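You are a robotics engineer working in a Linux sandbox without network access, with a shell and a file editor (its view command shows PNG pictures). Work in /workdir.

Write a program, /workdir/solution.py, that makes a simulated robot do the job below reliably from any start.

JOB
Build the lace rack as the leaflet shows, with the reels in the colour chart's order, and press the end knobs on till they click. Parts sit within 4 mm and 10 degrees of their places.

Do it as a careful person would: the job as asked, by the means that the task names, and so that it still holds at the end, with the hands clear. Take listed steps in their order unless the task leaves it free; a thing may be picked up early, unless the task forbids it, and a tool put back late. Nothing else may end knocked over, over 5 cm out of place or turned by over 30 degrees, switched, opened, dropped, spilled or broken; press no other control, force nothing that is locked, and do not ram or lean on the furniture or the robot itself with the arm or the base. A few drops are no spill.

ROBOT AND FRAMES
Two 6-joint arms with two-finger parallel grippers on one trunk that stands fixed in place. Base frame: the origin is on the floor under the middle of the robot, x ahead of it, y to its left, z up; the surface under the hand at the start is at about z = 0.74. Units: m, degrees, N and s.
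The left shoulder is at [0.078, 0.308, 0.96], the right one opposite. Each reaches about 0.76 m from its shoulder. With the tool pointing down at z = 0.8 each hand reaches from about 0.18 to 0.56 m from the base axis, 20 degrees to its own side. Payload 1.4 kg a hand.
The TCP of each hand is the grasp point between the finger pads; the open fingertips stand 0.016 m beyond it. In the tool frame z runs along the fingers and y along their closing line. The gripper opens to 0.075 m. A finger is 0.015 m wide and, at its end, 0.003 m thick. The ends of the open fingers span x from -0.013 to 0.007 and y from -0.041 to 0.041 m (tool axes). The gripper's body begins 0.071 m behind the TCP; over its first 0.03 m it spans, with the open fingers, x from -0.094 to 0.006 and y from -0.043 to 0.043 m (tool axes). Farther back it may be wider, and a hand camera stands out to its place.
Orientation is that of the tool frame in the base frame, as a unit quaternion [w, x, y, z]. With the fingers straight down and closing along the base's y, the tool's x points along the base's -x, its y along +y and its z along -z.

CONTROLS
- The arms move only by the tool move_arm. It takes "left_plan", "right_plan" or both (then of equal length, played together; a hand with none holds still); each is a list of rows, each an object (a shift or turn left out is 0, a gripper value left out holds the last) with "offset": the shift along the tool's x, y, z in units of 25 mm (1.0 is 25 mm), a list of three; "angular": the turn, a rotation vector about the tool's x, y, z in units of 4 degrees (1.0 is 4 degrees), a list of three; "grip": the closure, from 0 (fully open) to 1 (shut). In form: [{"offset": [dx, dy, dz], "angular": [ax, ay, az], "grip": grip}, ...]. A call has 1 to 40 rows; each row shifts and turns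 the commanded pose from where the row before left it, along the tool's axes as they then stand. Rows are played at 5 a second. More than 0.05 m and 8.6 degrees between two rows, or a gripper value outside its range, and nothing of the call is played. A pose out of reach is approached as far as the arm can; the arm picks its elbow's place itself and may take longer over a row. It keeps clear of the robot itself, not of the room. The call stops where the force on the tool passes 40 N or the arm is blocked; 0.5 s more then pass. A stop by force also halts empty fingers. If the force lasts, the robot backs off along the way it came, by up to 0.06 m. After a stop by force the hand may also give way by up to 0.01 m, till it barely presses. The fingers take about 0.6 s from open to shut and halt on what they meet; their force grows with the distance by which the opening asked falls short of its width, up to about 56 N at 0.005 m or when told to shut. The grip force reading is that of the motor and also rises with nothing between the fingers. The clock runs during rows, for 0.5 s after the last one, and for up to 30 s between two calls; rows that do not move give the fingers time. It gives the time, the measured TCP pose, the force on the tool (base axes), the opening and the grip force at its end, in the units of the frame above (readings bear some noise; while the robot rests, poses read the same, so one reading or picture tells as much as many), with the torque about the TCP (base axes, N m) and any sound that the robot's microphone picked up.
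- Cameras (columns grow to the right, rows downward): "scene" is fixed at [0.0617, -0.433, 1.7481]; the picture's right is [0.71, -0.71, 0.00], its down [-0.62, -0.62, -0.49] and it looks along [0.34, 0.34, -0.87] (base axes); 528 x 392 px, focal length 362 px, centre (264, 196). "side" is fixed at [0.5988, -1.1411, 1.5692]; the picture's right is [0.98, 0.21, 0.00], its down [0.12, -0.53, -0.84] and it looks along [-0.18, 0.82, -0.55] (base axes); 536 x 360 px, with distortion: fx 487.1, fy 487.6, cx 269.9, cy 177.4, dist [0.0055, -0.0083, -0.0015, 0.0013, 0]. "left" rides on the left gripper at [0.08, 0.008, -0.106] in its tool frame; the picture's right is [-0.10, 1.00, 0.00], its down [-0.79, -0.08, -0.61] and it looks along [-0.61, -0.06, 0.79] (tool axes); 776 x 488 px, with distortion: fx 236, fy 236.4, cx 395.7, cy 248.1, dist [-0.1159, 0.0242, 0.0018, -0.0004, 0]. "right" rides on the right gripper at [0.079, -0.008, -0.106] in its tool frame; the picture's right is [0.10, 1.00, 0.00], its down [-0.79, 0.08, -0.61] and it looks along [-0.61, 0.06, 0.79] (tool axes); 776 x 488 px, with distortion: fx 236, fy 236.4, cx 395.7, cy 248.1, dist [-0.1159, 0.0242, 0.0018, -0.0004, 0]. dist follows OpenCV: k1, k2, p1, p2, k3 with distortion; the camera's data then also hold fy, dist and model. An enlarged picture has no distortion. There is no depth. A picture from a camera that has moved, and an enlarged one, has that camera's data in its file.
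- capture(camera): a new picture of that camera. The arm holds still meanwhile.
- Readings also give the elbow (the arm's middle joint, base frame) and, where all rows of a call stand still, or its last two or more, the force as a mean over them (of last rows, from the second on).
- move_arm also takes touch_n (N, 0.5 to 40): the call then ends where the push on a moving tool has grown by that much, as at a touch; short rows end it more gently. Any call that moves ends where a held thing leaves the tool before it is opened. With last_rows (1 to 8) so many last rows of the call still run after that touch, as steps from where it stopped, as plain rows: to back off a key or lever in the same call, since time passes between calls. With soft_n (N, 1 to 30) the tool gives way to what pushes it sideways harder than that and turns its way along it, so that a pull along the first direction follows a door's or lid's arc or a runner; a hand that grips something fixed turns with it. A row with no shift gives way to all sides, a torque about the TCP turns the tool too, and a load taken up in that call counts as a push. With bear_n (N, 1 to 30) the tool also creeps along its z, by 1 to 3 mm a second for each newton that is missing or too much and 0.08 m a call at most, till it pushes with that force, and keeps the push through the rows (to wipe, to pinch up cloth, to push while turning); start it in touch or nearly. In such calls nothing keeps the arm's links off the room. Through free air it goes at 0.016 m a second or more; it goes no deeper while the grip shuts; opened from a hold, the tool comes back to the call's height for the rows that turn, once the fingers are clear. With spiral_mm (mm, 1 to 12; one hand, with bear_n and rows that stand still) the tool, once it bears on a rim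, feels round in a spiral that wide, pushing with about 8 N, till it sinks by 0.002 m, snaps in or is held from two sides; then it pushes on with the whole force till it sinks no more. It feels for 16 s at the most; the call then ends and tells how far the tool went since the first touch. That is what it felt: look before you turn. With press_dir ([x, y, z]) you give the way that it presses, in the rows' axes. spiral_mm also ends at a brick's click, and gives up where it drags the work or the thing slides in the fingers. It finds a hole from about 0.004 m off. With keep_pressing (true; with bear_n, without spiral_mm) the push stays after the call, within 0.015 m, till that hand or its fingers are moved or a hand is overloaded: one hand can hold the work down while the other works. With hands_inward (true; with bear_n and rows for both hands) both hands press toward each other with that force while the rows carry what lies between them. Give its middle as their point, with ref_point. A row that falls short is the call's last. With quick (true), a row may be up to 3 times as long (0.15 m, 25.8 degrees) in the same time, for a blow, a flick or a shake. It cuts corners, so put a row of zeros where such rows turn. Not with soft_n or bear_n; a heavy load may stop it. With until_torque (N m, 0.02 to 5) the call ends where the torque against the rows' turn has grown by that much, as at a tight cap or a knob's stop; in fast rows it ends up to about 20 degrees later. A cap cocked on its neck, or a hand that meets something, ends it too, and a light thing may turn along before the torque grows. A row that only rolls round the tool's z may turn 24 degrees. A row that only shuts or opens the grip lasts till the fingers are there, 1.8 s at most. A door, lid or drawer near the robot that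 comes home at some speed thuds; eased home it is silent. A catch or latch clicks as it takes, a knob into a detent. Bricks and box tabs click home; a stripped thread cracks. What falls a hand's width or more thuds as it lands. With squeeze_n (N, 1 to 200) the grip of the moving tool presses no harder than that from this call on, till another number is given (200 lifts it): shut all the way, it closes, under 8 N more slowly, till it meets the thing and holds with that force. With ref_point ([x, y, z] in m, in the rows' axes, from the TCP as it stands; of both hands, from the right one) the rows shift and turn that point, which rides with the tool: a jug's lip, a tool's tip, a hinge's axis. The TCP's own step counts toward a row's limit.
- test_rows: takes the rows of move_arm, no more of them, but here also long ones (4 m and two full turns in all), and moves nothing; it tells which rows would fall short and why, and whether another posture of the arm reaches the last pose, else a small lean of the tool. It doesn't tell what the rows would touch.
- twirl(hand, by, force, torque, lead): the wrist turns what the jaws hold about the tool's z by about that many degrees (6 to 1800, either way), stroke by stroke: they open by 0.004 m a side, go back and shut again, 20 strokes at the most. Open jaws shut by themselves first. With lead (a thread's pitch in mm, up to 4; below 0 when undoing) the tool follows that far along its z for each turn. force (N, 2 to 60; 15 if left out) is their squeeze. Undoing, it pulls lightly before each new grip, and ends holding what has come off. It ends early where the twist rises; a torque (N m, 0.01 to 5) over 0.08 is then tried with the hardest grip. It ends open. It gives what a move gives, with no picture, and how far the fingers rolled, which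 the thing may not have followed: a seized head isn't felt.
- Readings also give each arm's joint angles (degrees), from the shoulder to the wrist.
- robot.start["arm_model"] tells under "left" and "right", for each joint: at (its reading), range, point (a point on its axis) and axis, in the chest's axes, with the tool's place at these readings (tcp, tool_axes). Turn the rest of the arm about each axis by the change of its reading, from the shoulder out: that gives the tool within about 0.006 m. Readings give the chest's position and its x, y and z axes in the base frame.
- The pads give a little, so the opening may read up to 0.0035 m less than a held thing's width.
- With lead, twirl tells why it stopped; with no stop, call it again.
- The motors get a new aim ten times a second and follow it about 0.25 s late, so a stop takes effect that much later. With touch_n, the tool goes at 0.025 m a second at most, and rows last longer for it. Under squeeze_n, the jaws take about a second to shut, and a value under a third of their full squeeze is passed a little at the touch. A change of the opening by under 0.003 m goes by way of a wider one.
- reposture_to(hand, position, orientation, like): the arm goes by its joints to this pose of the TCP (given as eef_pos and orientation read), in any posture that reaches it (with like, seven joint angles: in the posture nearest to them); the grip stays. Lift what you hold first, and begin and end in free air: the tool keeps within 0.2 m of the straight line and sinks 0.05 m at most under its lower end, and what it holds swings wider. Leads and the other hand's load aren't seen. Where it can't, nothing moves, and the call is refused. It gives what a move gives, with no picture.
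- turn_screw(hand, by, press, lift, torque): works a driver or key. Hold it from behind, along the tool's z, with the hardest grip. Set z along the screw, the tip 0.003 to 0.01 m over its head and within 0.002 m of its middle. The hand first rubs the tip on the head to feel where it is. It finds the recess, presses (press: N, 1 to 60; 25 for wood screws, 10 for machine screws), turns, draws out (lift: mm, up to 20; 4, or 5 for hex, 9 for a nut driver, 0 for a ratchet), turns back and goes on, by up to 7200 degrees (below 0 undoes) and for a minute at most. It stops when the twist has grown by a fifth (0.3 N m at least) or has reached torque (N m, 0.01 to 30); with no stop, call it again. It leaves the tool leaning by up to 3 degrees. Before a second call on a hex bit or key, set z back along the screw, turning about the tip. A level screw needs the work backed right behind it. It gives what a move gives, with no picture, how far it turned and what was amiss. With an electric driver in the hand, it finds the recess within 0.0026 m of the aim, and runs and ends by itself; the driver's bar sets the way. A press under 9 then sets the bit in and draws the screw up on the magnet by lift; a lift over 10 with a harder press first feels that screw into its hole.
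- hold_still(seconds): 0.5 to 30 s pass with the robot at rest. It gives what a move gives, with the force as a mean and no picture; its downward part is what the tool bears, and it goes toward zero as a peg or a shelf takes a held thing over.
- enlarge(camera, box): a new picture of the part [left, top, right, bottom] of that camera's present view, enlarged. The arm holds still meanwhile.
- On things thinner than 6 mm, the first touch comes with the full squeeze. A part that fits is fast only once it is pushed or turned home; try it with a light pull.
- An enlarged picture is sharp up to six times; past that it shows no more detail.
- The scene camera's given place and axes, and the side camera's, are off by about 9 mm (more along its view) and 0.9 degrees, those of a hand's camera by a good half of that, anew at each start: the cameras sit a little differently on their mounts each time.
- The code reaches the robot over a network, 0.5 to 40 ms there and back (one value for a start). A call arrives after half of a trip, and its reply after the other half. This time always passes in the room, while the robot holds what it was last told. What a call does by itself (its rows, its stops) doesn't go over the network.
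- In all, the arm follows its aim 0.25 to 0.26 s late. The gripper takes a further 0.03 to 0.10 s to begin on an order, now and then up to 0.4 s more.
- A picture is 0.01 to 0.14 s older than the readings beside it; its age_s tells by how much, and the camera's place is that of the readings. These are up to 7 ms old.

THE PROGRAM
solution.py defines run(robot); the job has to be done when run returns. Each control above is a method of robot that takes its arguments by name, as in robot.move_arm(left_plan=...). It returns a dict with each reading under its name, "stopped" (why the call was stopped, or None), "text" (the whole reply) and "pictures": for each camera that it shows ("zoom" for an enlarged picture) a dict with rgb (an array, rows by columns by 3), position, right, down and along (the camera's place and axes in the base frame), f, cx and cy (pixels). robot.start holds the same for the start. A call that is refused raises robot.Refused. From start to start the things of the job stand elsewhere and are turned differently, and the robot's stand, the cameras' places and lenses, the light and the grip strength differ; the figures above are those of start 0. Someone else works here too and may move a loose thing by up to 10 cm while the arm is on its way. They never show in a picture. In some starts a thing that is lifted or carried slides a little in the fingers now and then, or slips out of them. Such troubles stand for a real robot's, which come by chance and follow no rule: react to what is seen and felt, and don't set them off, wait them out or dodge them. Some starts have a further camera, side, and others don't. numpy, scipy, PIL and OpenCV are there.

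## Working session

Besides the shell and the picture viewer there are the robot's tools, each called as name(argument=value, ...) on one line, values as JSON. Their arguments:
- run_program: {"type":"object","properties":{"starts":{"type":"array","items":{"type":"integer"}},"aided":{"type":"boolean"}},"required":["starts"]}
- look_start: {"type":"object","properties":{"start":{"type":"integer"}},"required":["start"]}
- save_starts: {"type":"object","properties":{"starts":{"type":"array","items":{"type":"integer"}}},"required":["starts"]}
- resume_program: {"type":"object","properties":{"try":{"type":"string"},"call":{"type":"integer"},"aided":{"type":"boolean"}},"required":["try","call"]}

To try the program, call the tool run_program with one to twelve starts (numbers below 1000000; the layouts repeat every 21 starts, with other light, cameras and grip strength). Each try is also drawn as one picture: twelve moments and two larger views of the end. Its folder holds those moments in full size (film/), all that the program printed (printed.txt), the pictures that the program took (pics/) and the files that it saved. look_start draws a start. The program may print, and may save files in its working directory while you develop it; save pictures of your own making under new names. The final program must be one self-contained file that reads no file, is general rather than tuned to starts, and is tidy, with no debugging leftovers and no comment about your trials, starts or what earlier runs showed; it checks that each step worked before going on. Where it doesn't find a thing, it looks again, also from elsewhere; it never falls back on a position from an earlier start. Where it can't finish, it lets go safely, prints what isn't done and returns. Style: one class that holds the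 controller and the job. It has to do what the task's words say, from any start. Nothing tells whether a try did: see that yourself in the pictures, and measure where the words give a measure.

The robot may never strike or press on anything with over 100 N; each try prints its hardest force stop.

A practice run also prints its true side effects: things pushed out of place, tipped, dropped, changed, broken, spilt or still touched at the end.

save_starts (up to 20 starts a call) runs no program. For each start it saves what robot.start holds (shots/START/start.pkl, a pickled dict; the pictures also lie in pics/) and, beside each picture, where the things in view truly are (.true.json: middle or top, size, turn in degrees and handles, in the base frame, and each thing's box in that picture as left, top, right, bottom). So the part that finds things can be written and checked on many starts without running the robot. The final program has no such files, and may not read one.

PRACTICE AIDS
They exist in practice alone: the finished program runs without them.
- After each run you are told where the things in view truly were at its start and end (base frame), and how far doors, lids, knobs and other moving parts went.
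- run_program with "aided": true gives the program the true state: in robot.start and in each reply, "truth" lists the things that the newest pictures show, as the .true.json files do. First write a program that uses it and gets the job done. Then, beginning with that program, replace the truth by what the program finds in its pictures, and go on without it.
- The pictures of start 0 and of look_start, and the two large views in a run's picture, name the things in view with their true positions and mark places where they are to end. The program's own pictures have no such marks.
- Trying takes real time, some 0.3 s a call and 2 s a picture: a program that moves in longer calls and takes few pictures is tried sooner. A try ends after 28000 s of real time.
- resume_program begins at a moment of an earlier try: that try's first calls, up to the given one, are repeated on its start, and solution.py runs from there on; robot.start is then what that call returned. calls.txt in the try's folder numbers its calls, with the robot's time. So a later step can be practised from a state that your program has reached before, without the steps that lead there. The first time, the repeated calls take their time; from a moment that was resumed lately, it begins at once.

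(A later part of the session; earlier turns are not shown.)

```bash
cd /workdir; cat dev/src/10_geom.py
```

```text
"""Builds the lace rack with two soft arms and their hand cameras.

One Kalman filter holds the errors of the arms and cameras and the pose of every part. Parts are found
by colour and measured by fitting their edges. Each part is measured against its place, in one picture,
just before it goes in, and is looked at again afterwards.

The rack's own axes: x runs along the rods to their tips, y toward the high step, z up.
"""
from contextlib import contextmanager
from functools import lru_cache
from types import SimpleNamespace

import cv2
import numpy as np
from scipy.optimize import linear_sum_assignment
from scipy.sparse import coo_matrix
from scipy.sparse.csgraph import dijkstra
from scipy.spatial import ConvexHull

MM, DEG = 0.001, np.pi / 180
X, Y, Z = np.eye(3)
inv, norm = np.linalg.inv, np.linalg.norm
TABLE = 0.74

# The rack, as the leaflet and the colour chart show it: rods from low to high, reels from the upright out.
CHART = (('red', 'orange', 'yellow', 'green'), ('teal', 'blue', 'purple', 'pink'), ('black', 'white', 'brown', 'grey'))
REELS = [colour for row in CHART for colour in row]
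RODS = ['low rod', 'middle rod', 'high rod']
KNOBS = ['first knob', 'second knob', 'third knob']
PLATE, WALL, SLOT = 12 * MM, 34 * MM, -47.7 * MM
HOLES = np.array([[0, -75, 68], [0, 0, 103], [0, 75, 138]]) * MM
CRADLES = {'reel tray': np.array([(x, y, 36) for x in (-82.5, -27.5, 27.5, 82.5) for y in (-90, 0, 90)]) * MM,
           'rod tray': np.array([(4, y, 24) for y in (-55, 0, 55)]) * MM}
BOARD_HALF, ROD_HALF, HEAD, REEL_HALF, KNOB_HALF = np.array([14, 65.5, 17, 9, 10.5]) * MM

# Colours beside the table's: log red / green, log blue / green, log brightness.
TINTS = {'slate': (-0.07, 0.12, -1.0), 'walnut': (0.24, -0.15, -0.75), 'oak': (0.19, -0.2, -0.65),
         'brass': (0.18, -0.55, -0.4), 'red': (0.74, 0.05, -0.8), 'orange': (0.5, -0.34, -0.42),
         'yellow': (0.13, -0.83, -0.38), 'green': (-0.48, -0.22, -0.8), 'teal': (-0.67, 0.15, -0.67),
         'blue': (-0.27, 0.6, -0.75), 'purple': (0.25, 0.62, -0.74), 'pink': (0.44, 0.31, -0.3),
         'black': (-0.04, 0.06, -1.06), 'white': (-0.02, 0.09, 0.11), 'brown': (0.24, -0.13, -0.95),
         'grey': (-0.03, 0.09, -0.29)}
FINISH = {'base': ['slate', 'walnut'], 'upright': ['oak'], **dict.fromkeys(RODS, ['brass']),
          **dict.fromkeys(KNOBS, ['walnut']), **{reel: [reel] for reel in REELS},
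          'reel tray': ['oak'] + REELS, 'rod tray': ['oak', 'brass']}

# The arms: each joint's axis and the link that follows it, its range, stiffness and lag from friction.
SIDE, OTHER = {'left': 1, 'right': -1}, {'left': 'right', 'right': 'left'}
AXES = (Z, Y, Y, Y, X, Z)
LINKS = np.array([[20, 0, 0], [0, 0, 264], [-60, 0, 245], [0, 0, 74], [0, 0, 166.3], [44, 0, 0]]) * MM
LOWEST, HIGHEST = np.array([[-100, -60, 24, -84, -84, -114], [100, 110, 160, 84, 84, 114]]) * DEG
STIFFNESS = np.array([80, 80, 80, 10, 10, 10.])
LAG = np.array([0.28, 0.72, 0.5, 0.42, 0.45, 0.31]) * DEG
OPEN = 75 * MM

# Balls that cover the forearm and the wrist, in the axes of each joint's link.
BALL, BALLS = 36 * MM, {2: [(-60, 0, 110), (-60, 0, 180), (-60, 0, 245)], 3: [(0, 0, 40), (-35, 0, 70), (-70, 0, 70)],
                        4: [(0, 0, 0), (0, 0, 35)]}

# Places of the base (x, y, yaw) at which the left hand reaches all rods' heads and the right hand their tips.
STATIONS = np.array([[370, 70, -97], [390, 40, -98], [410, 10, -104], [410, -10, -105]]) * [MM, MM, DEG]


class Trouble(Exception):
    """A step did not work."""


# ---------------------------------------------------------------- poses and kinematics

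def unit(v):
    return v / np.maximum(norm(v, axis=-1, keepdims=True), 1e-12)


def pose(place=(0, 0, 0), turn=(0, 0, 0)):
    """The 4 x 4 pose with this place and this rotation vector or matrix."""
    turn = np.asarray(turn, float)
    out = np.eye(4)
    out[:3, :3] = turn if turn.ndim == 2 else cv2.Rodrigues(turn)[0]
    out[:3, 3] = place
    return out


def spin(axis, degrees):
    return pose(turn=axis * degrees * DEG)


def nudge(step):
    return pose(step[:3], step[3:])


def gap(a, b):
    """The shift and turn, in a's axes, that take pose a to pose b."""
    step = inv(a) @ b
    return np.r_[step[:3, 3], cv2.Rodrigues(step[:3, :3])[0].ravel()]


def apply(frame, points):
    return points @ frame[:3, :3].T + frame[:3, 3]


def skew(v):
    return np.array([[0, -v[2], v[1]], [v[2], 0, -v[0]], [-v[1], v[0], 0]])


def seen_from(child):
    """The matrix that turns a small motion of a frame into that of a child fixed in it."""
    back = child[:3, :3].T
    out = np.zeros((6, 6))
    out[:3, :3] = out[3:, 3:] = back
    out[:3, 3:] = -back @ skew(child[:3, 3])
    return out


def heading(frame):
    """The direction of a frame's x axis on the table, in degrees."""
    return np.arctan2(frame[1, 0], frame[0, 0]) / DEG


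def downward(place, yaw=0, tilt=0):
    """The tool pointing down, and by tilt toward the direction yaw, with its camera trailing."""
    return pose(place) @ spin(Z, yaw) @ spin(Y, 180 - tilt)


def spread(shift, turn):
    """Standard deviations of a pose, given in mm and degrees."""
    return np.r_[np.broadcast_to(shift, 3) * MM, np.broadcast_to(turn, 3) * DEG]


def forward(hand, joints):
    """The tool's pose, and how it moves in its own axes with each joint."""
    turn, place = np.eye(3), np.array([0.06, 0.3 * SIDE[hand], 0.96])
    axes, pivots = np.zeros((2, 6, 3))
    for i in range(6):
        axes[i], pivots[i] = turn @ AXES[i], place
        turn = turn @ cv2.Rodrigues(AXES[i] * joints[i])[0]
        place = place + turn @ LINKS[i]
    return pose(place, turn), np.c_[np.cross(axes, place - pivots) @ turn, axes @ turn].T


def inverse(hand, tool):
    """The joint angles for a tool pose; the elbow comes out straight where the pose is too far."""
    x, y, z = apply(tool, -LINKS[4] - LINKS[5]) - [0.06, 0.3 * SIDE[hand], 0.96]
    azimuth = np.arctan2(y, x)
    turn = cv2.Rodrigues(-Z * azimuth)[0] @ tool[:3, :3]
    pitch = np.arctan2(-turn[0, 2], -turn[2, 2]) + np.pi
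    out, up = np.hypot(x, y) - LINKS[0, 0] - LINKS[3, 2] * np.sin(pitch), z - LINKS[3, 2] * np.cos(pitch)
    upper, fore = norm(LINKS[1]), norm(LINKS[2])
    bend = np.arccos(np.clip((out ** 2 + up ** 2 - upper ** 2 - fore ** 2) / (2 * upper * fore), -1, 1))
    shoulder = np.arctan2(out, up) - np.arctan2(fore * np.sin(bend), upper + fore * np.cos(bend))
    elbow = bend + np.arctan2(-LINKS[2, 0], LINKS[2, 2])
    return np.array([azimuth, shoulder, elbow, pitch - shoulder - elbow,
                     -np.arcsin(np.clip(turn[1, 2], -1, 1)), np.arctan2(turn[1, 0], turn[1, 1])])


def limbs(hand, tool):
    """The middles of the balls round an arm whose tool has this pose."""
    frame, middles = pose((0.06, 0.3 * SIDE[hand], 0.96)), []
    for i, angle in enumerate(inverse(hand, tool)[:5]):
        frame = frame @ pose(LINKS[i - 1] if i else 0, AXES[i] * angle)
        middles += [apply(frame, np.array(ball) * MM) for ball in BALLS.get(i, ())]
    return np.array(middles)


def leeway(joints):
    """The degrees left to the nearest end of a joint's range."""
    return np.minimum(joints - LOWEST, HIGHEST - joints).min() / DEG


def eased(count):
    """Fractions of a way that start and end gently."""
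    return np.sin(np.arange(1, count + 1) / count * np.pi / 2) ** 2


# ---------------------------------------------------------------- shapes (sizes in mm)
# An edge sample is a row: place, tangent, the normals of its two faces, 1 if it only shows as an outline,
# and the number of its edge.
# A solid is a convex body, given by its planes.

def straight(a, b, one, other, count, outline=1):
    a, b = np.asarray(a, float), np.asarray(b, float)
    along = (np.arange(count)[:, None] + 0.5) / count
    return np.c_[(a + along * (b - a)) * MM, np.tile(np.r_[unit(b - a), unit(one), unit(other), outline], (count, 1))]


def circle(x, radius, one, other, count=24, outline=1, at=(0, 0, 0)):
    """A ring round the x axis; the faces' normals are given as (axial, radial)."""
    angle = np.arange(count) * 2 * np.pi / count
    out = np.c_[0 * angle, np.cos(angle), np.sin(angle)]
    faces = [unit(axial * X + radial * out) for axial, radial in (one, other)]
    return np.c_[(x * X + radius * out) * MM + at, np.cross(X, out), faces[0], faces[1], np.full(count, outline)]


def flanks(start, end, radius, count, eye):
    """The two outlines of a cylinder round the x axis."""
    distance = max(np.hypot(eye[1], eye[2]) / MM, 1e-6)
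    angles = np.arctan2(eye[2], eye[1]) + np.array([1, -1]) * np.arccos(min(radius / distance, 1))
    rows = []
    for angle in angles:
        out = np.array([0, np.cos(angle), np.sin(angle)])
        face = unit(eye) if distance > 1.2 * radius else -unit(eye)
        rows.append(straight(start * X + radius * out, end * X + radius * out, face, face, count, 0))
    return rows


def solid(points):
    planes = np.unique(ConvexHull(np.asarray(points) * MM).equations.round(5), axis=0)
    return np.resize(planes, (18, 4))


def moved(solids, frame):
    """The solids of a body that stands at this pose."""
    return solids @ inv(frame)


def box(xs, ys, zs):
    return solid([(x, y, z) for x in xs for y in ys for z in zs])


def drum(start, end, radius):
    angles = np.arange(12) * np.pi / 6
    return solid([(x, radius * np.cos(a), radius * np.sin(a)) for x in (start, end) for a in angles])


def lattice(xs, ys, zs):
    return np.stack(np.meshgrid(xs, ys, zs, indexing='ij'), -1).reshape(-1, 3) * MM


def hoops(xs, radius, count=8):
    return np.vstack([circle(x, radius, (1, 0), (1, 0), count)[:, :3] for x in xs])


def numbered(edges, first=0):
    return np.vstack([np.c_[edge, np.full(len(edge), first + i)] for i, edge in enumerate(edges)] + [np.zeros((0, 14))])


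def shape(edges, solids, skin, cylinders=(), weight=0.0, middle=(0, 0, 0), contents=()):
    """A part's model: edge samples, solids, points on its skin, cylinders, weight in N, centre of mass."""
    return SimpleNamespace(edges=numbered(edges), solids=np.array(solids), skin=skin, cylinders=cylinders,
                           weight=weight, middle=np.array(middle) * MM, filled=np.array(solids + list(contents)))


def rim(length, width):
    """Points round a rectangle on the table, given by its half sizes."""
    return np.vstack([lattice((-length, length), np.linspace(-width, width, 15), [0]),
                      lattice(np.linspace(-length, length, 13)[1:-1], (-width, width), [0])])


def base_shape():
    slot, edges, solids = SLOT / MM, [], [box((-92.5, 92.5), (-128, 128), (0, 12))]
    for side in (1, -1):
        for out, along, half, length, count in ((side * X, Y, 92.5, 124, 24), (side * Y, X, 128, 88, 18)):
            for inset, z, one, other in ((2, 12, Z, Z + out), (0, 10, Z + out, out), (0, 2, out, out - Z),
                                         (2, 0, out - Z, -Z)):
                mid = out * (half - inset) + z * Z
                edges.append(straight(mid - length * along, mid + length * along, one, other, count))
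        out, end = side * X, side * Y
        for half, z, one, other, outline, length in ((26.2, 34, out, Z, 1, 124), (26.2, 12, out, out, 0, 124),
                                                     (14.5, 32, Z - out, -out, 1, 112),
                                                     (16.5, 34, Z, Z - out, 1, 112)):
            x = slot + side * half
            edges.append(straight((x, -length, z), (x, length, z), one, other, 20, outline))
        edges += [straight((slot - 26, side * 125, 34), (slot + 26, side * 125, 34), end, Z, 6),
                  straight((slot - 26, side * 125, 12), (slot + 26, side * 125, 12), end, end, 6, 0),
                  straight((slot - 14, side * 113.5, 32), (slot + 14, side * 113.5, 32), Z - end, -end, 4)]
        edges += [straight((slot + side * 26.2, k * 125, 12), (slot + side * 26.2, k * 125, 34), out, k * Y, 4)
                  for k in (1, -1)]
        solids += [box((slot + side * 14.5, slot + side * 26.2), (-125, 125), (0, 34)),
                   box((slot - 15, slot + 15), (side * 113.5, side * 125), (0, 34))]
    return shape(edges, solids, rim(92.5, 128))


def upright_shape():
    def corner(y, z, start):
        return [(y + 20 * np.cos(a), z + 20 * np.sin(a)) for a in np.linspace(start, start - 90, 4) * DEG]

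    outline = ([(-112.5, 0)] + corner(-92.5, 78, 180) + [(-37.5, 98)] + corner(-17.5, 113, 180) + [(37.5, 133)]
               + corner(57.5, 148, 180) + corner(92.5, 148, 90) + [(112.5, 0), (-112.5, 0)])
    edges = []
    for side in (1, -1):
        for (y0, z0), (y1, z1) in zip(outline, outline[1:]):
            edges.append(straight((side * 14, y0, z0), (side * 14, y1, z1), side * X, np.array([0, z0 - z1, y1 - y0]),
                                  int(np.hypot(y1 - y0, z1 - z0) / 7) + 1))
        edges += [circle(side * 14, 5.5, (side, 0), (side, 0), 16, 0, hole) for hole in HOLES]
    steps = ([(-112.5, 0), (-37.5, 0), (-37.5, 98)] + corner(-92.5, 78, 180),
             [(-37.5, 0), (37.5, 0), (37.5, 133)] + corner(-17.5, 113, 180),
             [(37.5, 0), (112.5, 0)] + corner(57.5, 148, 180) + corner(92.5, 148, 90))
    solids = [solid([(x, y, z) for x in (-14, 14) for y, z in step]) for step in steps]
    return shape(edges, solids, lattice((-14, 14), np.linspace(-112.5, 112.5, 12), (0, 45, 90)), (), 4.3, (0, 13, 70))


def turned(profile, count, creases=()):
    """The rings and cylinders of a turned part, from the corners (x, radius) of its profile."""
    faces = [(-1, 0)] + [(r0 - r1, x1 - x0) for (x0, r0), (x1, r1) in zip(profile, profile[1:])] + [(1, 0)]
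    rings = [circle(x, r, faces[i], faces[i + 1], count, i not in creases) for i, (x, r) in enumerate(profile)]
    return rings, [(x0, x1, r0, int((x1 - x0) / 5) + 4) for (x0, r0), (x1, r1) in zip(profile, profile[1:])
                   if r0 == r1 and x1 - x0 > 3]


def rod_shape():
    edges, cylinders = turned([(-65.5, 7.9), (-63.5, 9.9), (-49.5, 9.9), (-48.5, 8.9), (-48.5, 4), (63.7, 4), (65.5, 2.5)], 20)
    return shape(edges[:4] + edges[5:], [drum(-65.5, -48.5, 10), drum(-48.5, 65.5, 4)],
                 np.vstack([hoops((-65, -49), 10), hoops(np.linspace(-40, 65, 8), 4, 4)]), cylinders, 0.9, (-26, 0, 0))


def reel_shape():
    edges, cylinders = turned([(-9, 29), (-7.8, 29), (-7.8, 27.6), (7.8, 27.6), (7.8, 29), (9, 29)], 40)
    for side in (1, -1):
        face = (side, 0)
        edges += [circle(side * 9, 13.5, face, face, 20, 0), circle(side * 9, 7, face, (0, -1), 16)]
    return shape(edges[:2] + edges[4:], [drum(-9, 9, 27)], hoops((-9, 9), 29, 12), cylinders, 0.3)


def tray_shape(length, width, cradles, content, marks):
    """A board of these half sizes, with a content's solids and some of its edges in each cradle."""
    edges = [np.c_[mark[:, :3] + cradle, mark[:, 3:]] for cradle in cradles for mark in marks]
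    for out, along, half, span in ((X, Y, length, width), (-X, Y, length, width), (Y, X, width, length),
< truncated lines 317-361 >
...             + [circle(x, 10, (x + 57, 0), (0, 1), 30) for x in (-65, -49)])}
TABLE_AND_DECK = np.array([box((-500, 1500), (-1500, 1500), (0, TABLE / MM)), box((-200, 180), (-470, 470), (800, 905))])


def distance(points, solids):
    """How far each point lies outside the nearest solid, at the least."""
    return (solids[..., :3] @ points.T + solids[..., 3:]).max(1).min(0, initial=1)


def room(hand, tool, points, solids):
    """How far an arm, and these points that ride with its tool, stay from the solids."""
    return min(distance(apply(tool, points), solids).min(), distance(limbs(hand, tool), solids).min() - BALL)


def hidden(points, eye, solids):
    """Which points have a solid between them and the eye."""
    start = solids[..., :3] @ points.T + solids[..., 3:]
    rate = (solids[..., :3] @ eye + solids[..., 3])[..., None] - start
    cut = -start / np.where(np.abs(rate) < 1e-12, 1e-12, rate)
    enter, leave = np.where(rate < 0, cut, 0).max(1), np.where(rate < 0, 1, cut).min(1)
    return (np.minimum(leave, 1) > np.maximum(enter, 0)).any(0)


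# ---------------------------------------------------------------- pictures

def project(view, points):
    """The pixels of points in the camera's axes; points out of the view go to (-1, -1)."""
    depth = np.maximum(points[..., 2], 0.01)
    x, y = points[..., 0] / depth, points[..., 1] / depth
    k1, k2, p1, p2, k3 = view.dist
    square = np.minimum(x * x + y * y, 6)
    gain = 1 + square * (k1 + square * (k2 + square * k3))
    u = view.fx * (x * gain + 2 * p1 * x * y + p2 * (square + 2 * x * x)) + view.cx
    v = view.fy * (y * gain + 2 * p2 * x * y + p1 * (square + 2 * y * y)) + view.cy
    height, width = view.rgb.shape[:2]
    inside = (points[..., 2] > 0.02) & (square < 5) & (u > 2) & (u < width - 3) & (v > 2) & (v < height - 3)
    return np.where(inside[..., None], np.stack([u, v], -1), -1)


def steps_across(view, pixels, normals, reach):
    """For each pixel the four strongest colour steps along its normal: their offsets and weights."""
    stride = 2.0 ** max(-1, np.ceil(np.log2(reach / 24)))
    if stride not in view.blurred:
        view.blurred[stride] = cv2.GaussianBlur(np.sqrt(view.rgb.astype(np.float32) + 8), (0, 0), max(0.7, stride))
    offsets = np.arange(-reach - 2 * stride, reach + 2.1 * stride, stride)
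    across = pixels[:, None] + offsets[:, None] * normals[:, None]
    profile = 0
    for aside in (-3 * stride, 0, 3 * stride):
        grid = (across + aside * (normals[:, None, ::-1] * [1, -1])).astype(np.float32)
        profile = profile + cv2.remap(view.blurred[stride], grid[..., 0], grid[..., 1], cv2.INTER_LINEAR,
                                      borderMode=cv2.BORDER_REPLICATE) / 3
    slope = norm(profile[:, 4:] - profile[:, :-4], axis=2) / 2
    peaks = np.where((slope[:, 1:-1] > slope[:, :-2]) & (slope[:, 1:-1] >= slope[:, 2:]), slope[:, 1:-1], 0)
    rows, best = np.arange(len(pixels))[:, None], np.argsort(-peaks, 1)[:, :4]
    before, top, after = (slope[rows, best + k] for k in range(3))
    fine = np.clip(0.5 * (before - after) / np.minimum(before - 2 * top + after, -1e-6), -0.5, 0.5)
    strength = peaks[rows, best]
    weights = strength ** 2 / (strength ** 2 + 0.15 ** 2) * np.sqrt(strength / (strength[:, :1] + 1e-6))
    return offsets[best + 3] + stride * fine, weights


def fit_steps(rates, offsets, weights, centre, start, widths):
    """Robust least squares: rates @ z meets one offset of each row, with z a unit normal about centre."""
    z = start
    for width in widths:
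        likely = weights * np.exp(-0.5 * ((offsets - (rates @ z)[:, None]) / width) ** 2)
        share = likely / (likely.sum(1, keepdims=True) + 0.1) / (2 * width) ** 2
        information = rates.T @ (rates * share.sum(1)[:, None])
        z = np.linalg.solve(information + np.eye(len(z)), rates.T @ (share * offsets).sum(1) + centre)
    return SimpleNamespace(z=z, information=information, support=likely.max(1),
                           score=likely.max(1).sum() - 0.5 * np.sum((z - centre) ** 2))


def fit_edges(view, model, placed, prior, solids, rng):
    """Moves a model, placed in the camera's axes with this covariance, onto the picture's edges."""
    root, z, reach = np.linalg.cholesky(prior), np.zeros(6), None
    own = model.filled + [0, 0, 0, 0.7 * MM]
    while True:
        frame = placed @ nudge(root @ z)
        eye = inv(frame)[:3, 3]
        edges = np.vstack([model.edges, numbered([e for each in model.cylinders for e in flanks(*each, eye)], 1000)])
        sight = eye - edges[:, :3]
        one, other = (edges[:, 6:9] * sight).sum(1) > 0, (edges[:, 9:12] * sight).sum(1) > 0
        edges = edges[(one | other) & ((edges[:, 12] == 0) | (one != other))]
        points = apply(frame, edges[:, :3])
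        pixels, ahead = project(view, points), project(view, points + 1e-5 * edges[:, 3:6] @ frame[:3, :3].T)
        shown = (pixels[:, 0] > 0) & (ahead[:, 0] > 0)
        if solids is not None:
            shown &= ~hidden(edges[:, :3], eye, own) & ~hidden(points, np.zeros(3), solids)
        if shown.sum() < 10:
            return None
        edges, points, pixels = edges[shown], points[shown], pixels[shown]
        normals = unit(ahead[shown] - pixels)[:, ::-1] * [1, -1]
        pull = np.stack([((project(view, points + 1e-6 * axis) - pixels) * normals).sum(1) * 1e6
                         for axis in frame[:3, :3].T], 1).clip(-1e5, 1e5)
        rates = np.c_[pull, np.cross(edges[:, :3], pull)] @ root
        finest = max(0.6, 0.15 * MM * view.fx / np.median(points[:, 2]))
        starts = [np.zeros(6)]
        if reach is None:
            reach = np.clip(3 * np.percentile(norm(rates, axis=1), 80), 8 * finest, 90)
            trials = rng.normal(size=(500, 6)) * rng.uniform(0.3, 1.4, (500, 1))
            offsets, weights = steps_across(view, pixels, normals, reach)
            misses = offsets[::2] - (trials @ rates[::2].T)[..., None]
            starts += list(trials[np.argsort(-(weights[::2] / (1 + (8 * misses / reach) ** 2)).max(2).sum(1))[:6]])
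        else:
            offsets, weights = steps_across(view, pixels, normals, reach)
        widths = np.geomspace(max(reach / 5, 1.4 * finest), max(reach / 16, finest), 7)
        fit = max((fit_steps(rates, offsets, weights, -z, start, widths) for start in starts), key=lambda f: f.score)
        if reach <= 4 * finest:
            break
        z, reach = z + fit.z, max(reach / 2.5, 4 * finest)
    # Each edge may lie a little off the model as a whole, so that thin parts tell little about their distance.
    slack = (edges[:, 13:] == np.unique(edges[:, 13])) * (0.15 * MM * view.fx / points[:, 2:])
    none = np.zeros(slack.shape[1])
    fit = fit_steps(np.c_[rates, slack], offsets, weights, np.r_[-z, none], np.r_[fit.z, none], [finest] * 3)
    z, both, back = z + fit.z[:6], fit.information, inv(root)
    information = both[:6, :6] - both[:6, 6:] @ np.linalg.solve(both[6:, 6:] + np.eye(len(none)), both[6:, :6])
    return SimpleNamespace(pose=placed @ nudge(root @ z), information=back.T @ information @ back, pull=back.T @ z,
                           surprise=norm(z), support=fit.support.mean(), count=len(pixels), pixels=pixels,
                           supports=fit.support, slack=(edges[:, 13], slack @ fit.z[6:] * points[:, 2] / view.fx / MM))


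def tints(rgb):
    logs = np.log(rgb.astype(np.float32) + 4)
    return np.stack([logs[..., 0] - logs[..., 1], logs[..., 2] - logs[..., 1], logs.mean(-1)], -1)


def likeness(seen, colours):
    """How surely each pixel has one of these colours rather than the table's, from 0 to 1."""
    alike = 0
    for colour in colours:
        tint = np.array(TINTS[colour], np.float32)
        play = 0.05 + 0.22 * norm(tint[:2])
        alike = np.maximum(alike, np.exp(-0.5 * np.square((seen - tint) / np.float32([play, play, 0.3])).sum(-1)))
    table = np.exp(-0.5 * np.square((seen - np.float32([0, 0, -0.15])) / np.float32([0.04, 0.04, 0.3])).sum(-1))
    return alike / (alike + table + 0.1)


def on_table(spot):
    """The pose of a spot (x, y, yaw) on the table."""
    return pose((spot[0], spot[1], TABLE), Z * spot[2])


def turns(name):
    """The turns that leave a part as it is."""
    if name in ('base', 'upright'):
        return [np.eye(4)]
    rolls = [spin(X, angle) for angle in range(0, 360, 10)]
    return rolls + [spin(Z, 180) @ roll for roll in rolls if name in REELS]


def holds(name):
    """The tool's poses in a part's axes for carrying it, best first, with the widths in mm between the fingers."""
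    if name == 'base':
        return [(downward((SLOT, 0, WALL - MM), yaw, tilt), 53) for tilt in (0, 15, -15, 25) for yaw in (90, -90)]
    if name == 'upright':
        return [(downward((0, 10 * MM, 121 * MM), 90, tilt), 28) for tilt in (15, 28, 40)]
    if name in RODS:
        return [(downward((13 * MM, 0, 9 * MM), 180, -20), 8)]
    if name in REELS:
        return [(downward(28 * MM * Z, 90) @ pose(3 * MM * X), 18), (spin(Y, 125) @ pose(-14 * MM * Z), 58)]
    return [(spin(Y, 90 + lean) @ pose(-11.5 * MM * Z), 22) for lean in (0, -20, -35, -45, 45)]


PRESSING_HOLDS = [(pose(-14 * MM * X) @ spin(Y, 123), 22)]


def rests(name):
    """The ways in which a part may lie, the one in which it is laid out first."""
    if name in RODS:
        return [pose(24 * MM * Z), pose(7 * MM * Z) @ spin(Y, 3)]
    if name in REELS:
        return [pose(34 * MM * Z), pose(REEL_HALF * Z) @ spin(Y, 90)]
    if name in KNOBS:
        return [pose(KNOB_HALF * Z) @ spin(Y, angle) for angle in (90, 0)]
    return [np.eye(4)]


def likely_spots(name, rest, view, count, rng):
    """The spots at which a part's silhouette best covers its colour in a picture, with their scores."""
    solids, corners = moved(SHAPES[name].filled, rest), apply(rest, SHAPES[name].edges[:, :3])
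    size = np.ptp(corners, axis=0).max()
    margin = np.clip(size / 12, 8 * MM, 18 * MM)
    cloud = rng.uniform(corners.min(0) - margin, corners.max(0) + margin, (6000, 3))
    depth = distance(cloud, solids)
    probes = np.stack([cloud[depth < -MM][:48], cloud[(depth > margin / 3) & (depth < margin)][:48]], 1).reshape(-1, 3)
    eyes = [[0.35 * np.array([np.cos(a) * np.cos(e), np.sin(a) * np.cos(e), np.sin(e)])
             for e in np.arange(5, 90, 10) * DEG] for a in np.arange(0, 360, 15) * DEG]
    covered = np.array([[hidden(3 * probes - 2 * eye, eye, solids) for eye in row] for row in eyes])
    chart = np.where(view.free, likeness(view.tints, FINISH[name]), -1)

    def sample(points):
        pixels = np.rint(project(view, apply(inv(view.camera), points))).astype(int)
        return np.where(pixels[..., 0] > 0, chart[pixels[..., 1], pixels[..., 0]], -1)

    def score(spots, used):
        place = np.c_[spots[:, :2], np.full(len(spots), TABLE)]
        flat = np.exp(1j * spots[:, 2:]) * (probes[:used, 0] + 1j * probes[:used, 1])
        values = sample(place[:, None] + np.stack([flat.real, flat.imag, 0 * flat.real + probes[:used, 2]], -1))
        eye = unit(view.camera[:3, 3] - place)
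        around = np.rint((np.arctan2(eye[:, 1], eye[:, 0]) - spots[:, 2]) / (15 * DEG)).astype(int) % 24
        inside = covered[around, (np.arcsin(eye[:, 2]) / (10 * DEG)).astype(int).clip(0, 8), :used]
        inside, outside = inside & (values >= 0), ~inside & (values >= 0)
        return ((values * inside).sum(1) / (inside.sum(1) + 0.1 * used)
                - ((values * outside).sum(1) + 0.01 * used) / (outside.sum(1) + 0.03 * used))

    grid = lattice(np.arange(120, 780, 4), np.arange(-720, 780, 4), [TABLE / MM + corners[:, 2].mean() / MM])
    grid = grid[norm(grid[:, :2] - view.camera[:2, 3], axis=1) < 0.42]
    middle = sample(grid)
    best = np.argsort(-middle * rng.uniform(0.4, 1, len(grid)))[:min(1500, (middle > 0.4).sum())]
    yaws = np.arange(0, 360, 360 if abs(rest[2, 0]) > 0.9 else 6 if size > 0.1 else 20) * DEG
    spots = np.c_[np.repeat(grid[best, :2], len(yaws), 0), np.tile(yaws, len(best))]
    for used, kept in ((12, 8000), (32, 2500), (96, 1000)):
        spots = spots[np.argsort(-score(spots, used))[:kept]]
    found = []
    while len(spots) and len(found) < count:
        spot, scale = spots[0], np.array([margin, margin, 3 * margin / size]) / 2
        for shrink in (1, 0.5, 0.25):
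            near = np.vstack([spot, spot + rng.normal(size=(80, 3)) * scale * shrink])
            scores = score(near, 96)
            spot = near[np.argmax(scores)]
        found.append((scores.max(), spot))
        other_way = np.cos(spots[:, 2] - spots[0, 2]) < 0.7 if size > 0.1 else False
        spots = spots[(norm(spots[:, :2] - spots[0, :2], axis=1) > max(size / 4, 25 * MM)) | other_way]
    return found


# ---------------------------------------------------------------- the base's way over the table

def spot_of(frame):
    return np.r_[frame[:2, 3], heading(frame) * DEG]


def room_round_base(spots, points):
    """How far the nearest of these points is from the base's rim, at each spot of the base."""
    local = (points[:, 0] - spots[..., :1] + 1j * (points[:, 1] - spots[..., 1:2])) * np.exp(-1j * spots[..., 2:])
    return np.maximum(np.abs(local.real) - 92.5 * MM, np.abs(local.imag) - 128 * MM).min(-1, initial=1)


def plan_slide(start, fixed, movable, edge):
    """The spots that lead the base to a station: clear of the edge, of fixed points, and if it can of movable ones."""
    def apart(spot):
        miss = spots - spot
        return np.hypot(norm(miss[..., :2], axis=-1), 0.25 * np.sin(miss[..., 2] / 2)) / (10 * MM)

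    spots = lattice(np.arange(260, 660, 10), np.arange(-200, 250, 10), np.arange(-180, 180, 7.5)) * [1, 1, DEG / MM]
    size = (40, 45, 48)
    rooms = [np.concatenate([room_round_base(some, points) for some in np.split(spots, 40)]) for points in (fixed, movable)]
    far = spots[:, 0] + np.abs(np.cos(spots[:, 2])) * 92.5 * MM + np.abs(np.sin(spots[:, 2])) * 128 * MM
    toll = (1 + (np.maximum(25 * MM - rooms[0], 0) / (5 * MM)) ** 2 + 2.0 * (rooms[1] < 20 * MM)
            + (np.maximum(max(0.33, edge + 0.1) - spots[:, 0], 0) / (10 * MM)) ** 2
            + np.maximum(far - 0.57, 0) / (20 * MM))
    cells = np.arange(len(spots))
    steps = np.rint(lattice((-1, 0, 1), (-1, 0, 1), (-1, 0, 1))[:13] / MM).astype(int)
    ends = [np.ravel_multi_index(np.unravel_index(cells, size) + step[:, None], size, ('clip', 'clip', 'wrap'))
            for step in steps]
    costs = [norm(step * [1, 1, 1.6]) * (toll + toll[end]) / 2 for step, end in zip(steps, ends)]
    first = int(np.argmin(apart(start)))
    graph = coo_matrix((np.concatenate(costs), (np.tile(cells, 13), np.concatenate(ends))), (len(cells),) * 2)
    cost, before = dijkstra(graph, False, first, True)
    cost += 6 * np.min([apart(station) for station in STATIONS], 0) ** 2 + 8 * toll
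    cost[first] -= 25
    way = [int(np.argmin(cost))]
    while way[-1] != first:
        way.append(before[way[-1]])
    return np.vstack([start, spots[way[-2::-1]] if len(way) > 1 else spots[:0]])
```

```bash
cd /workdir; cat dev/src/20_belief.py
```

```text
class LaceRack:
    """The controller and the job."""

    # Each arm's share of the filter, with how far off it may be at first.
    ERRORS = {'joints': np.array([1.2, 1.2, 1.2, 3, 3, 3]) * DEG, 'sag': np.array([0, 0.02, 0.03, 0.06, 0.06, 0]),
              'stand': np.full(3, 3 * MM), 'tool': spread((2, 2, 2), 0.5), 'wobble': spread(1.2, 0.3),
              'camera': spread((4, 4, 7), 0.5)}

    def __init__(self, robot):
        self.robot, self.rng = robot, np.random.default_rng(0)
        self.slots, sizes = {}, []
        shares = [((hand, kind), size) for hand in SIDE for kind, size in self.ERRORS.items()]
        for key, size in shares + [(name, np.zeros(6)) for name in SHAPES]:
            self.slots[key] = slice(len(sizes), len(sizes) + len(size))
            sizes += list(size)
        self.state, self.cover = np.zeros(len(sizes)), np.diag(np.square(sizes))
        self.parent, self.local, self.known, self.arms = {}, {}, set(), {}
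        for hand in SIDE:
            tool, picture = self.read_tool(robot.start, hand), robot.start['pictures'][hand]
            self.arms[hand] = SimpleNamespace(
                joints=inverse(hand, tool), command=tool, width=OPEN, held=None, sense=np.zeros(6),
                lead=np.array([-LAG, LAG]), push=np.zeros(6), mount=inv(tool) @ self.read_camera(picture),
                lens=self.make_view(hand, picture), table=None, shut=False, origin=None, way_out=None)
        self.steadied, self.heard, self.edge, self.shifted = None, '', None, set()

    # ------------------------------------------------------------ what is where

    @staticmethod
    def read_tool(reply, hand):
        w, *axis = unit(np.array(reply[hand + '_orientation'], float))
        return pose(reply[hand + '_eef_pos'], np.eye(3) + 2 * w * skew(axis) + 2 * skew(axis) @ skew(axis))

    @staticmethod
    def read_camera(picture):
        left, _, right = np.linalg.svd(np.array([picture['right'], picture['down'], picture['along']]).T)
        return pose(picture['position'], left @ right)

    def error(self, hand, kind):
        return self.state[self.slots[hand, kind]]

    def chain(self, name):
        """The true pose of a hand, of (hand, 'camera') or of a part, and how it moves with the filter's state."""
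        if name is None:
            return np.eye(4), np.zeros((6, len(self.state)))
        if name in SIDE:
            joints = self.arms[name].joints
            lever = self.levers(name, joints)
            flange, motion = forward(name, joints + self.error(name, 'joints') + lever * self.error(name, 'sag'))
            rates = np.zeros((6, len(self.state)))
            rates[:, self.slots[name, 'joints']], rates[:, self.slots[name, 'sag']] = motion, motion * lever
            rates[:3, self.slots[name, 'stand']] = flange[:3, :3].T
            rates[:, self.slots[name, 'tool']] = rates[:, self.slots[name, 'wobble']] = np.eye(6)
            tool = nudge(self.error(name, 'tool') + self.error(name, 'wobble'))
            return pose(self.error(name, 'stand')) @ flange @ tool, rates
        parent, local = (self.parent[name], self.local[name]) if name in SHAPES else (name[0], self.arms[name[0]].mount)
        frame, rates = self.chain(parent)
        local = local @ nudge(self.state[self.slots[name]])
        rates = seen_from(local) @ rates
        rates[:, self.slots[name]] = np.eye(6)
        return frame @ local, rates

    @staticmethod
    def levers(hand, joints):
        tool, motion = forward(hand, joints)
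        return tool[2, :3] @ motion[:3]

    def where(self, name, seen_by=None):
        return inv(self.chain(seen_by)[0]) @ self.chain(name)[0]

    def joints_for(self, hand, tool):
        """The joint readings at which the tool truly has this pose."""
        flange = pose(-self.error(hand, 'stand')) @ tool @ inv(nudge(self.error(hand, 'tool') + self.error(hand, 'wobble')))
        joints = inverse(hand, flange) - self.error(hand, 'joints')
        return joints - self.levers(hand, joints) * self.error(hand, 'sag')

    def tool_at(self, hand, joints):
        """The true pose of the tool at these joint readings."""
        true = joints + self.error(hand, 'joints') + self.levers(hand, joints) * self.error(hand, 'sag')
        return (pose(self.error(hand, 'stand')) @ forward(hand, true)[0]
                @ nudge(self.error(hand, 'tool') + self.error(hand, 'wobble')))

    def put(self, name, parent, local, doubt, axes=None):
        """Starts a part's estimate afresh: on the table (parent None), in a hand or on another part."""
        slot = self.slots[name]
        self.parent[name], self.local[name] = parent, local
        self.state[slot] = self.cover[slot] = self.cover[:, slot] = 0
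        self.known.add(name)
        self.loosen(name, doubt, axes)

    def lose(self, name):
        """Notes that a part is not where it was thought to be, and gives up the step."""
        self.known.discard(name)
        raise Trouble('the %s is not where it was' % name)

    def attach(self, name, parent, nominal=None, kept=np.ones(6)):
        """Hands a part over to a new parent. In all but the kept motions it takes the nominal pose there."""
        placed, rates = self.relative(name, parent)
        local = placed if nominal is None else nudge(kept * gap(np.eye(4), placed @ inv(nominal))) @ nominal
        change, slot = np.eye(len(self.state)), self.slots[name]
        change[slot] = seen_from(local) * kept @ seen_from(inv(placed)) @ rates
        self.parent[name], self.local[name], self.state[slot] = parent, local, 0
        self.cover = change @ self.cover @ change.T

    def loosen(self, key, doubt, axes=None):
        """Adds doubt to an estimate, in its own axes or in those given."""
        root = np.diag(doubt) if axes is None else seen_from(inv(axes) @ self.where(key)) * doubt
        self.cover[self.slots[key], self.slots[key]] += root @ root.T

    def take_joints(self, hand, joints):
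        """Notes a new reading. The play in the joints forgets itself as the arm moves."""
        arm, slot = self.arms[hand], self.slots[hand, 'wobble']
        kept = np.exp(-np.maximum(np.abs(joints - arm.joints) - 0.15 * DEG, 0).sum() / (25 * DEG))
        self.state[slot] *= kept
        self.cover[slot] *= kept
        self.cover[:, slot] *= kept
        self.loosen((hand, 'wobble'), self.ERRORS['wobble'] * np.sqrt(1 - kept ** 2))
        arm.joints = joints

    def solids(self, leave_out=()):
        """The solids of all known parts but those left out, in the base frame."""
        found = [moved(SHAPES[name].solids, self.where(name)) for name in sorted(self.known - set(leave_out))]
        return np.vstack(found + [TABLE_AND_DECK[:0]])

    def obstacles(self, leave_out=()):
        return np.vstack([self.solids(leave_out), TABLE_AND_DECK])

    def outline(self, names):
        """Points on the skin of those of these parts that are known."""
        return np.vstack([apply(self.where(name), SHAPES[name].skin) for name in names if name in self.known]
                         + [np.zeros((0, 3))])

    def hand_solids(self, hand):
        return moved(finger_shape(self.arms[hand].width).solids, self.where(hand))

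    # ------------------------------------------------------------ measuring

    @staticmethod
    def make_view(hand, picture):
        return SimpleNamespace(hand=hand, rgb=picture['rgb'], fx=picture['f'], fy=picture.get('fy', picture['f']),
                               cx=picture['cx'], cy=picture['cy'], dist=picture.get('dist', np.zeros(5)), blurred={})

    def window(self, hand, points, border=12):
        """The part of a hand's view that shows these points, or None where that is most of it."""
        lens = self.arms[hand].lens
        pixels = project(lens, apply(inv(self.where((hand, 'camera'))), points))
        pixels, size = pixels[pixels[:, 0] > 0], np.array(lens.rgb.shape[1::-1])
        part = max(((np.ptp(pixels, axis=0) + 2 * border) / size).max(), 1 / 5) if len(pixels) else 1
        if part > 0.6:
            return None
        corner = np.clip((pixels.min(0) + pixels.max(0) - part * size) / 2, 0, (1 - part) * size)
        return [int(v) for v in np.r_[corner, corner + part * size]]

    def picture(self, hand, window=None):
        """A picture from a hand's camera, enlarged if a window is given."""
        arm = self.arms[hand]
        if window:
            picture = self.robot.enlarge(camera=hand, box=window)['pictures']['zoom']
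        else:
            picture = self.robot.capture(camera=hand)['pictures'][hand]
        self.take_joints(hand, inverse(hand, self.read_camera(picture) @ inv(arm.mount)))
        view = self.make_view(hand, picture)
        view.joints, view.width = arm.joints, arm.width
        return view

    def in_front(self, view, leave_out=()):
        """All that may hide a part, in the camera's axes."""
        hands = [self.hand_solids(hand) - [0, 0, 0, 1.5 * MM] for hand in SIDE]
        parts = self.solids(leave_out) + [0, 0, 0, 0.3 * MM]
        return moved(np.vstack(hands + [parts]), inv(self.where((view.hand, 'camera'))))

    def relative(self, name, seen_by):
        """A pose in another's axes, and how it moves with the filter's state."""
        (frame, rates), (origin, origin_rates) = self.chain(name), self.chain(seen_by)
        placed = inv(origin) @ frame
        return placed, rates - seen_from(placed) @ origin_rates

    def match(self, view, name):
        """Fits a part's edges, or the hand's own fingers, to a picture without changing the estimate."""
        own = name in SIDE
        placed, rates = self.relative(name, (view.hand, 'camera'))
        noise = np.diag(spread(0.25, 0.12) ** 2)
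        fit = fit_edges(view, finger_shape(self.arms[name].width) if own else SHAPES[name], placed,
                        rates @ self.cover @ rates.T + noise, None if own else self.in_front(view, [name]), self.rng)
        if fit:
            fit.name, fit.camera, fit.noise = name, (view.hand, 'camera'), noise
        return fit

    def accept(self, fit):
        """Updates the filter with a fit."""
        before = self.state.copy()
        for _ in range(3):
            placed, rates = self.relative(fit.name, fit.camera)
            shared = self.cover @ rates.T
            gain = shared @ inv(np.eye(6) + fit.information @ (rates @ shared + fit.noise))
            miss = gap(placed, fit.pose) + rates @ (self.state - before)
            self.state = before + gain @ (fit.information @ miss + fit.pull)
        self.cover = self.cover - gain @ fit.information @ shared.T
        self.cover = (self.cover + self.cover.T) / 2

    def allow_shift(self, name):
        """Adds the doubt by which a part may have slid in the fingers, or shifted where it lies."""
        parent = self.parent[name]
        if parent in SIDE:
            self.loosen(name, spread((4, 0.5, 4), (2, 9, 2)), self.where(parent))
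        elif parent == 'base':
            self.loosen(name, spread((2, 2, 0.5), (0.3, 2.5, 0.7)))
        elif parent == 'upright':
            self.loosen(name, spread((4, 0.5, 1), (0.1, 2, 1)), self.where(parent) @ pose(HOLES[RODS.index(name)]))
        elif parent in RODS:
            self.loosen(name, spread((4, 1.5, 1.5), 3))
        else:
            self.loosen(name, spread((6, 6, 3), (0.5, 0.5, 3)), pose(self.where(name)[:3, 3]))

    def measure(self, view, name, least=0.45):
        """Measures a part in a picture, and tells whether it is there. A held or ill-fitting one may have shifted."""
        fit = self.match(view, name)
        if fit and name in SHAPES and (self.parent[name] in SIDE or fit.support < 0.55 or fit.surprise > 4):
            cover = self.cover.copy()
            self.allow_shift(name)
            wider = self.match(view, name)
            if wider and wider.support > least + 0.05 and (fit.surprise > 4 or wider.support > fit.support + 0.12):
                self.note('  SHIFTED', name, self.parent[name])
                self.shifted.add(name)
                fit = wider
            else:
                self.cover = cover
        good = fit is not None and fit.support >= least and fit.surprise < 6
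        if good:
            self.accept(fit)
        return good

    def close_up(self, hand, names, border=12):
        points = np.vstack([apply(self.where(name), SHAPES[name].edges[:, :3]) for name in names])
        return self.picture(hand, self.window(hand, points, border))

    def check_hold(self, hand):
        """Looks closely at a held part, and tells whether it has slid in the fingers."""
        name = self.arms[hand].held
        self.shifted.discard(name)
        for border in (18, 35, 60):
            if self.measure(self.close_up(hand, [name], border), name):
                return name in self.shifted
            self.note('  UNSEEN IN HAND', name)
            self.loosen(name, spread((7, 0.5, 7), (2, 14, 2)), self.where(hand))
            self.shifted.add(name)
        raise Trouble('the %s does not sit well in the fingers' % name)

    def look(self, hand, names, points=None):
        """Takes a picture, enlarged on the points or else on the parts, and returns the parts that it confirms."""
        view = self.close_up(hand, names) if points is None else self.picture(hand, self.window(hand, points))
        return [name for name in names if self.measure(view, name)]
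```

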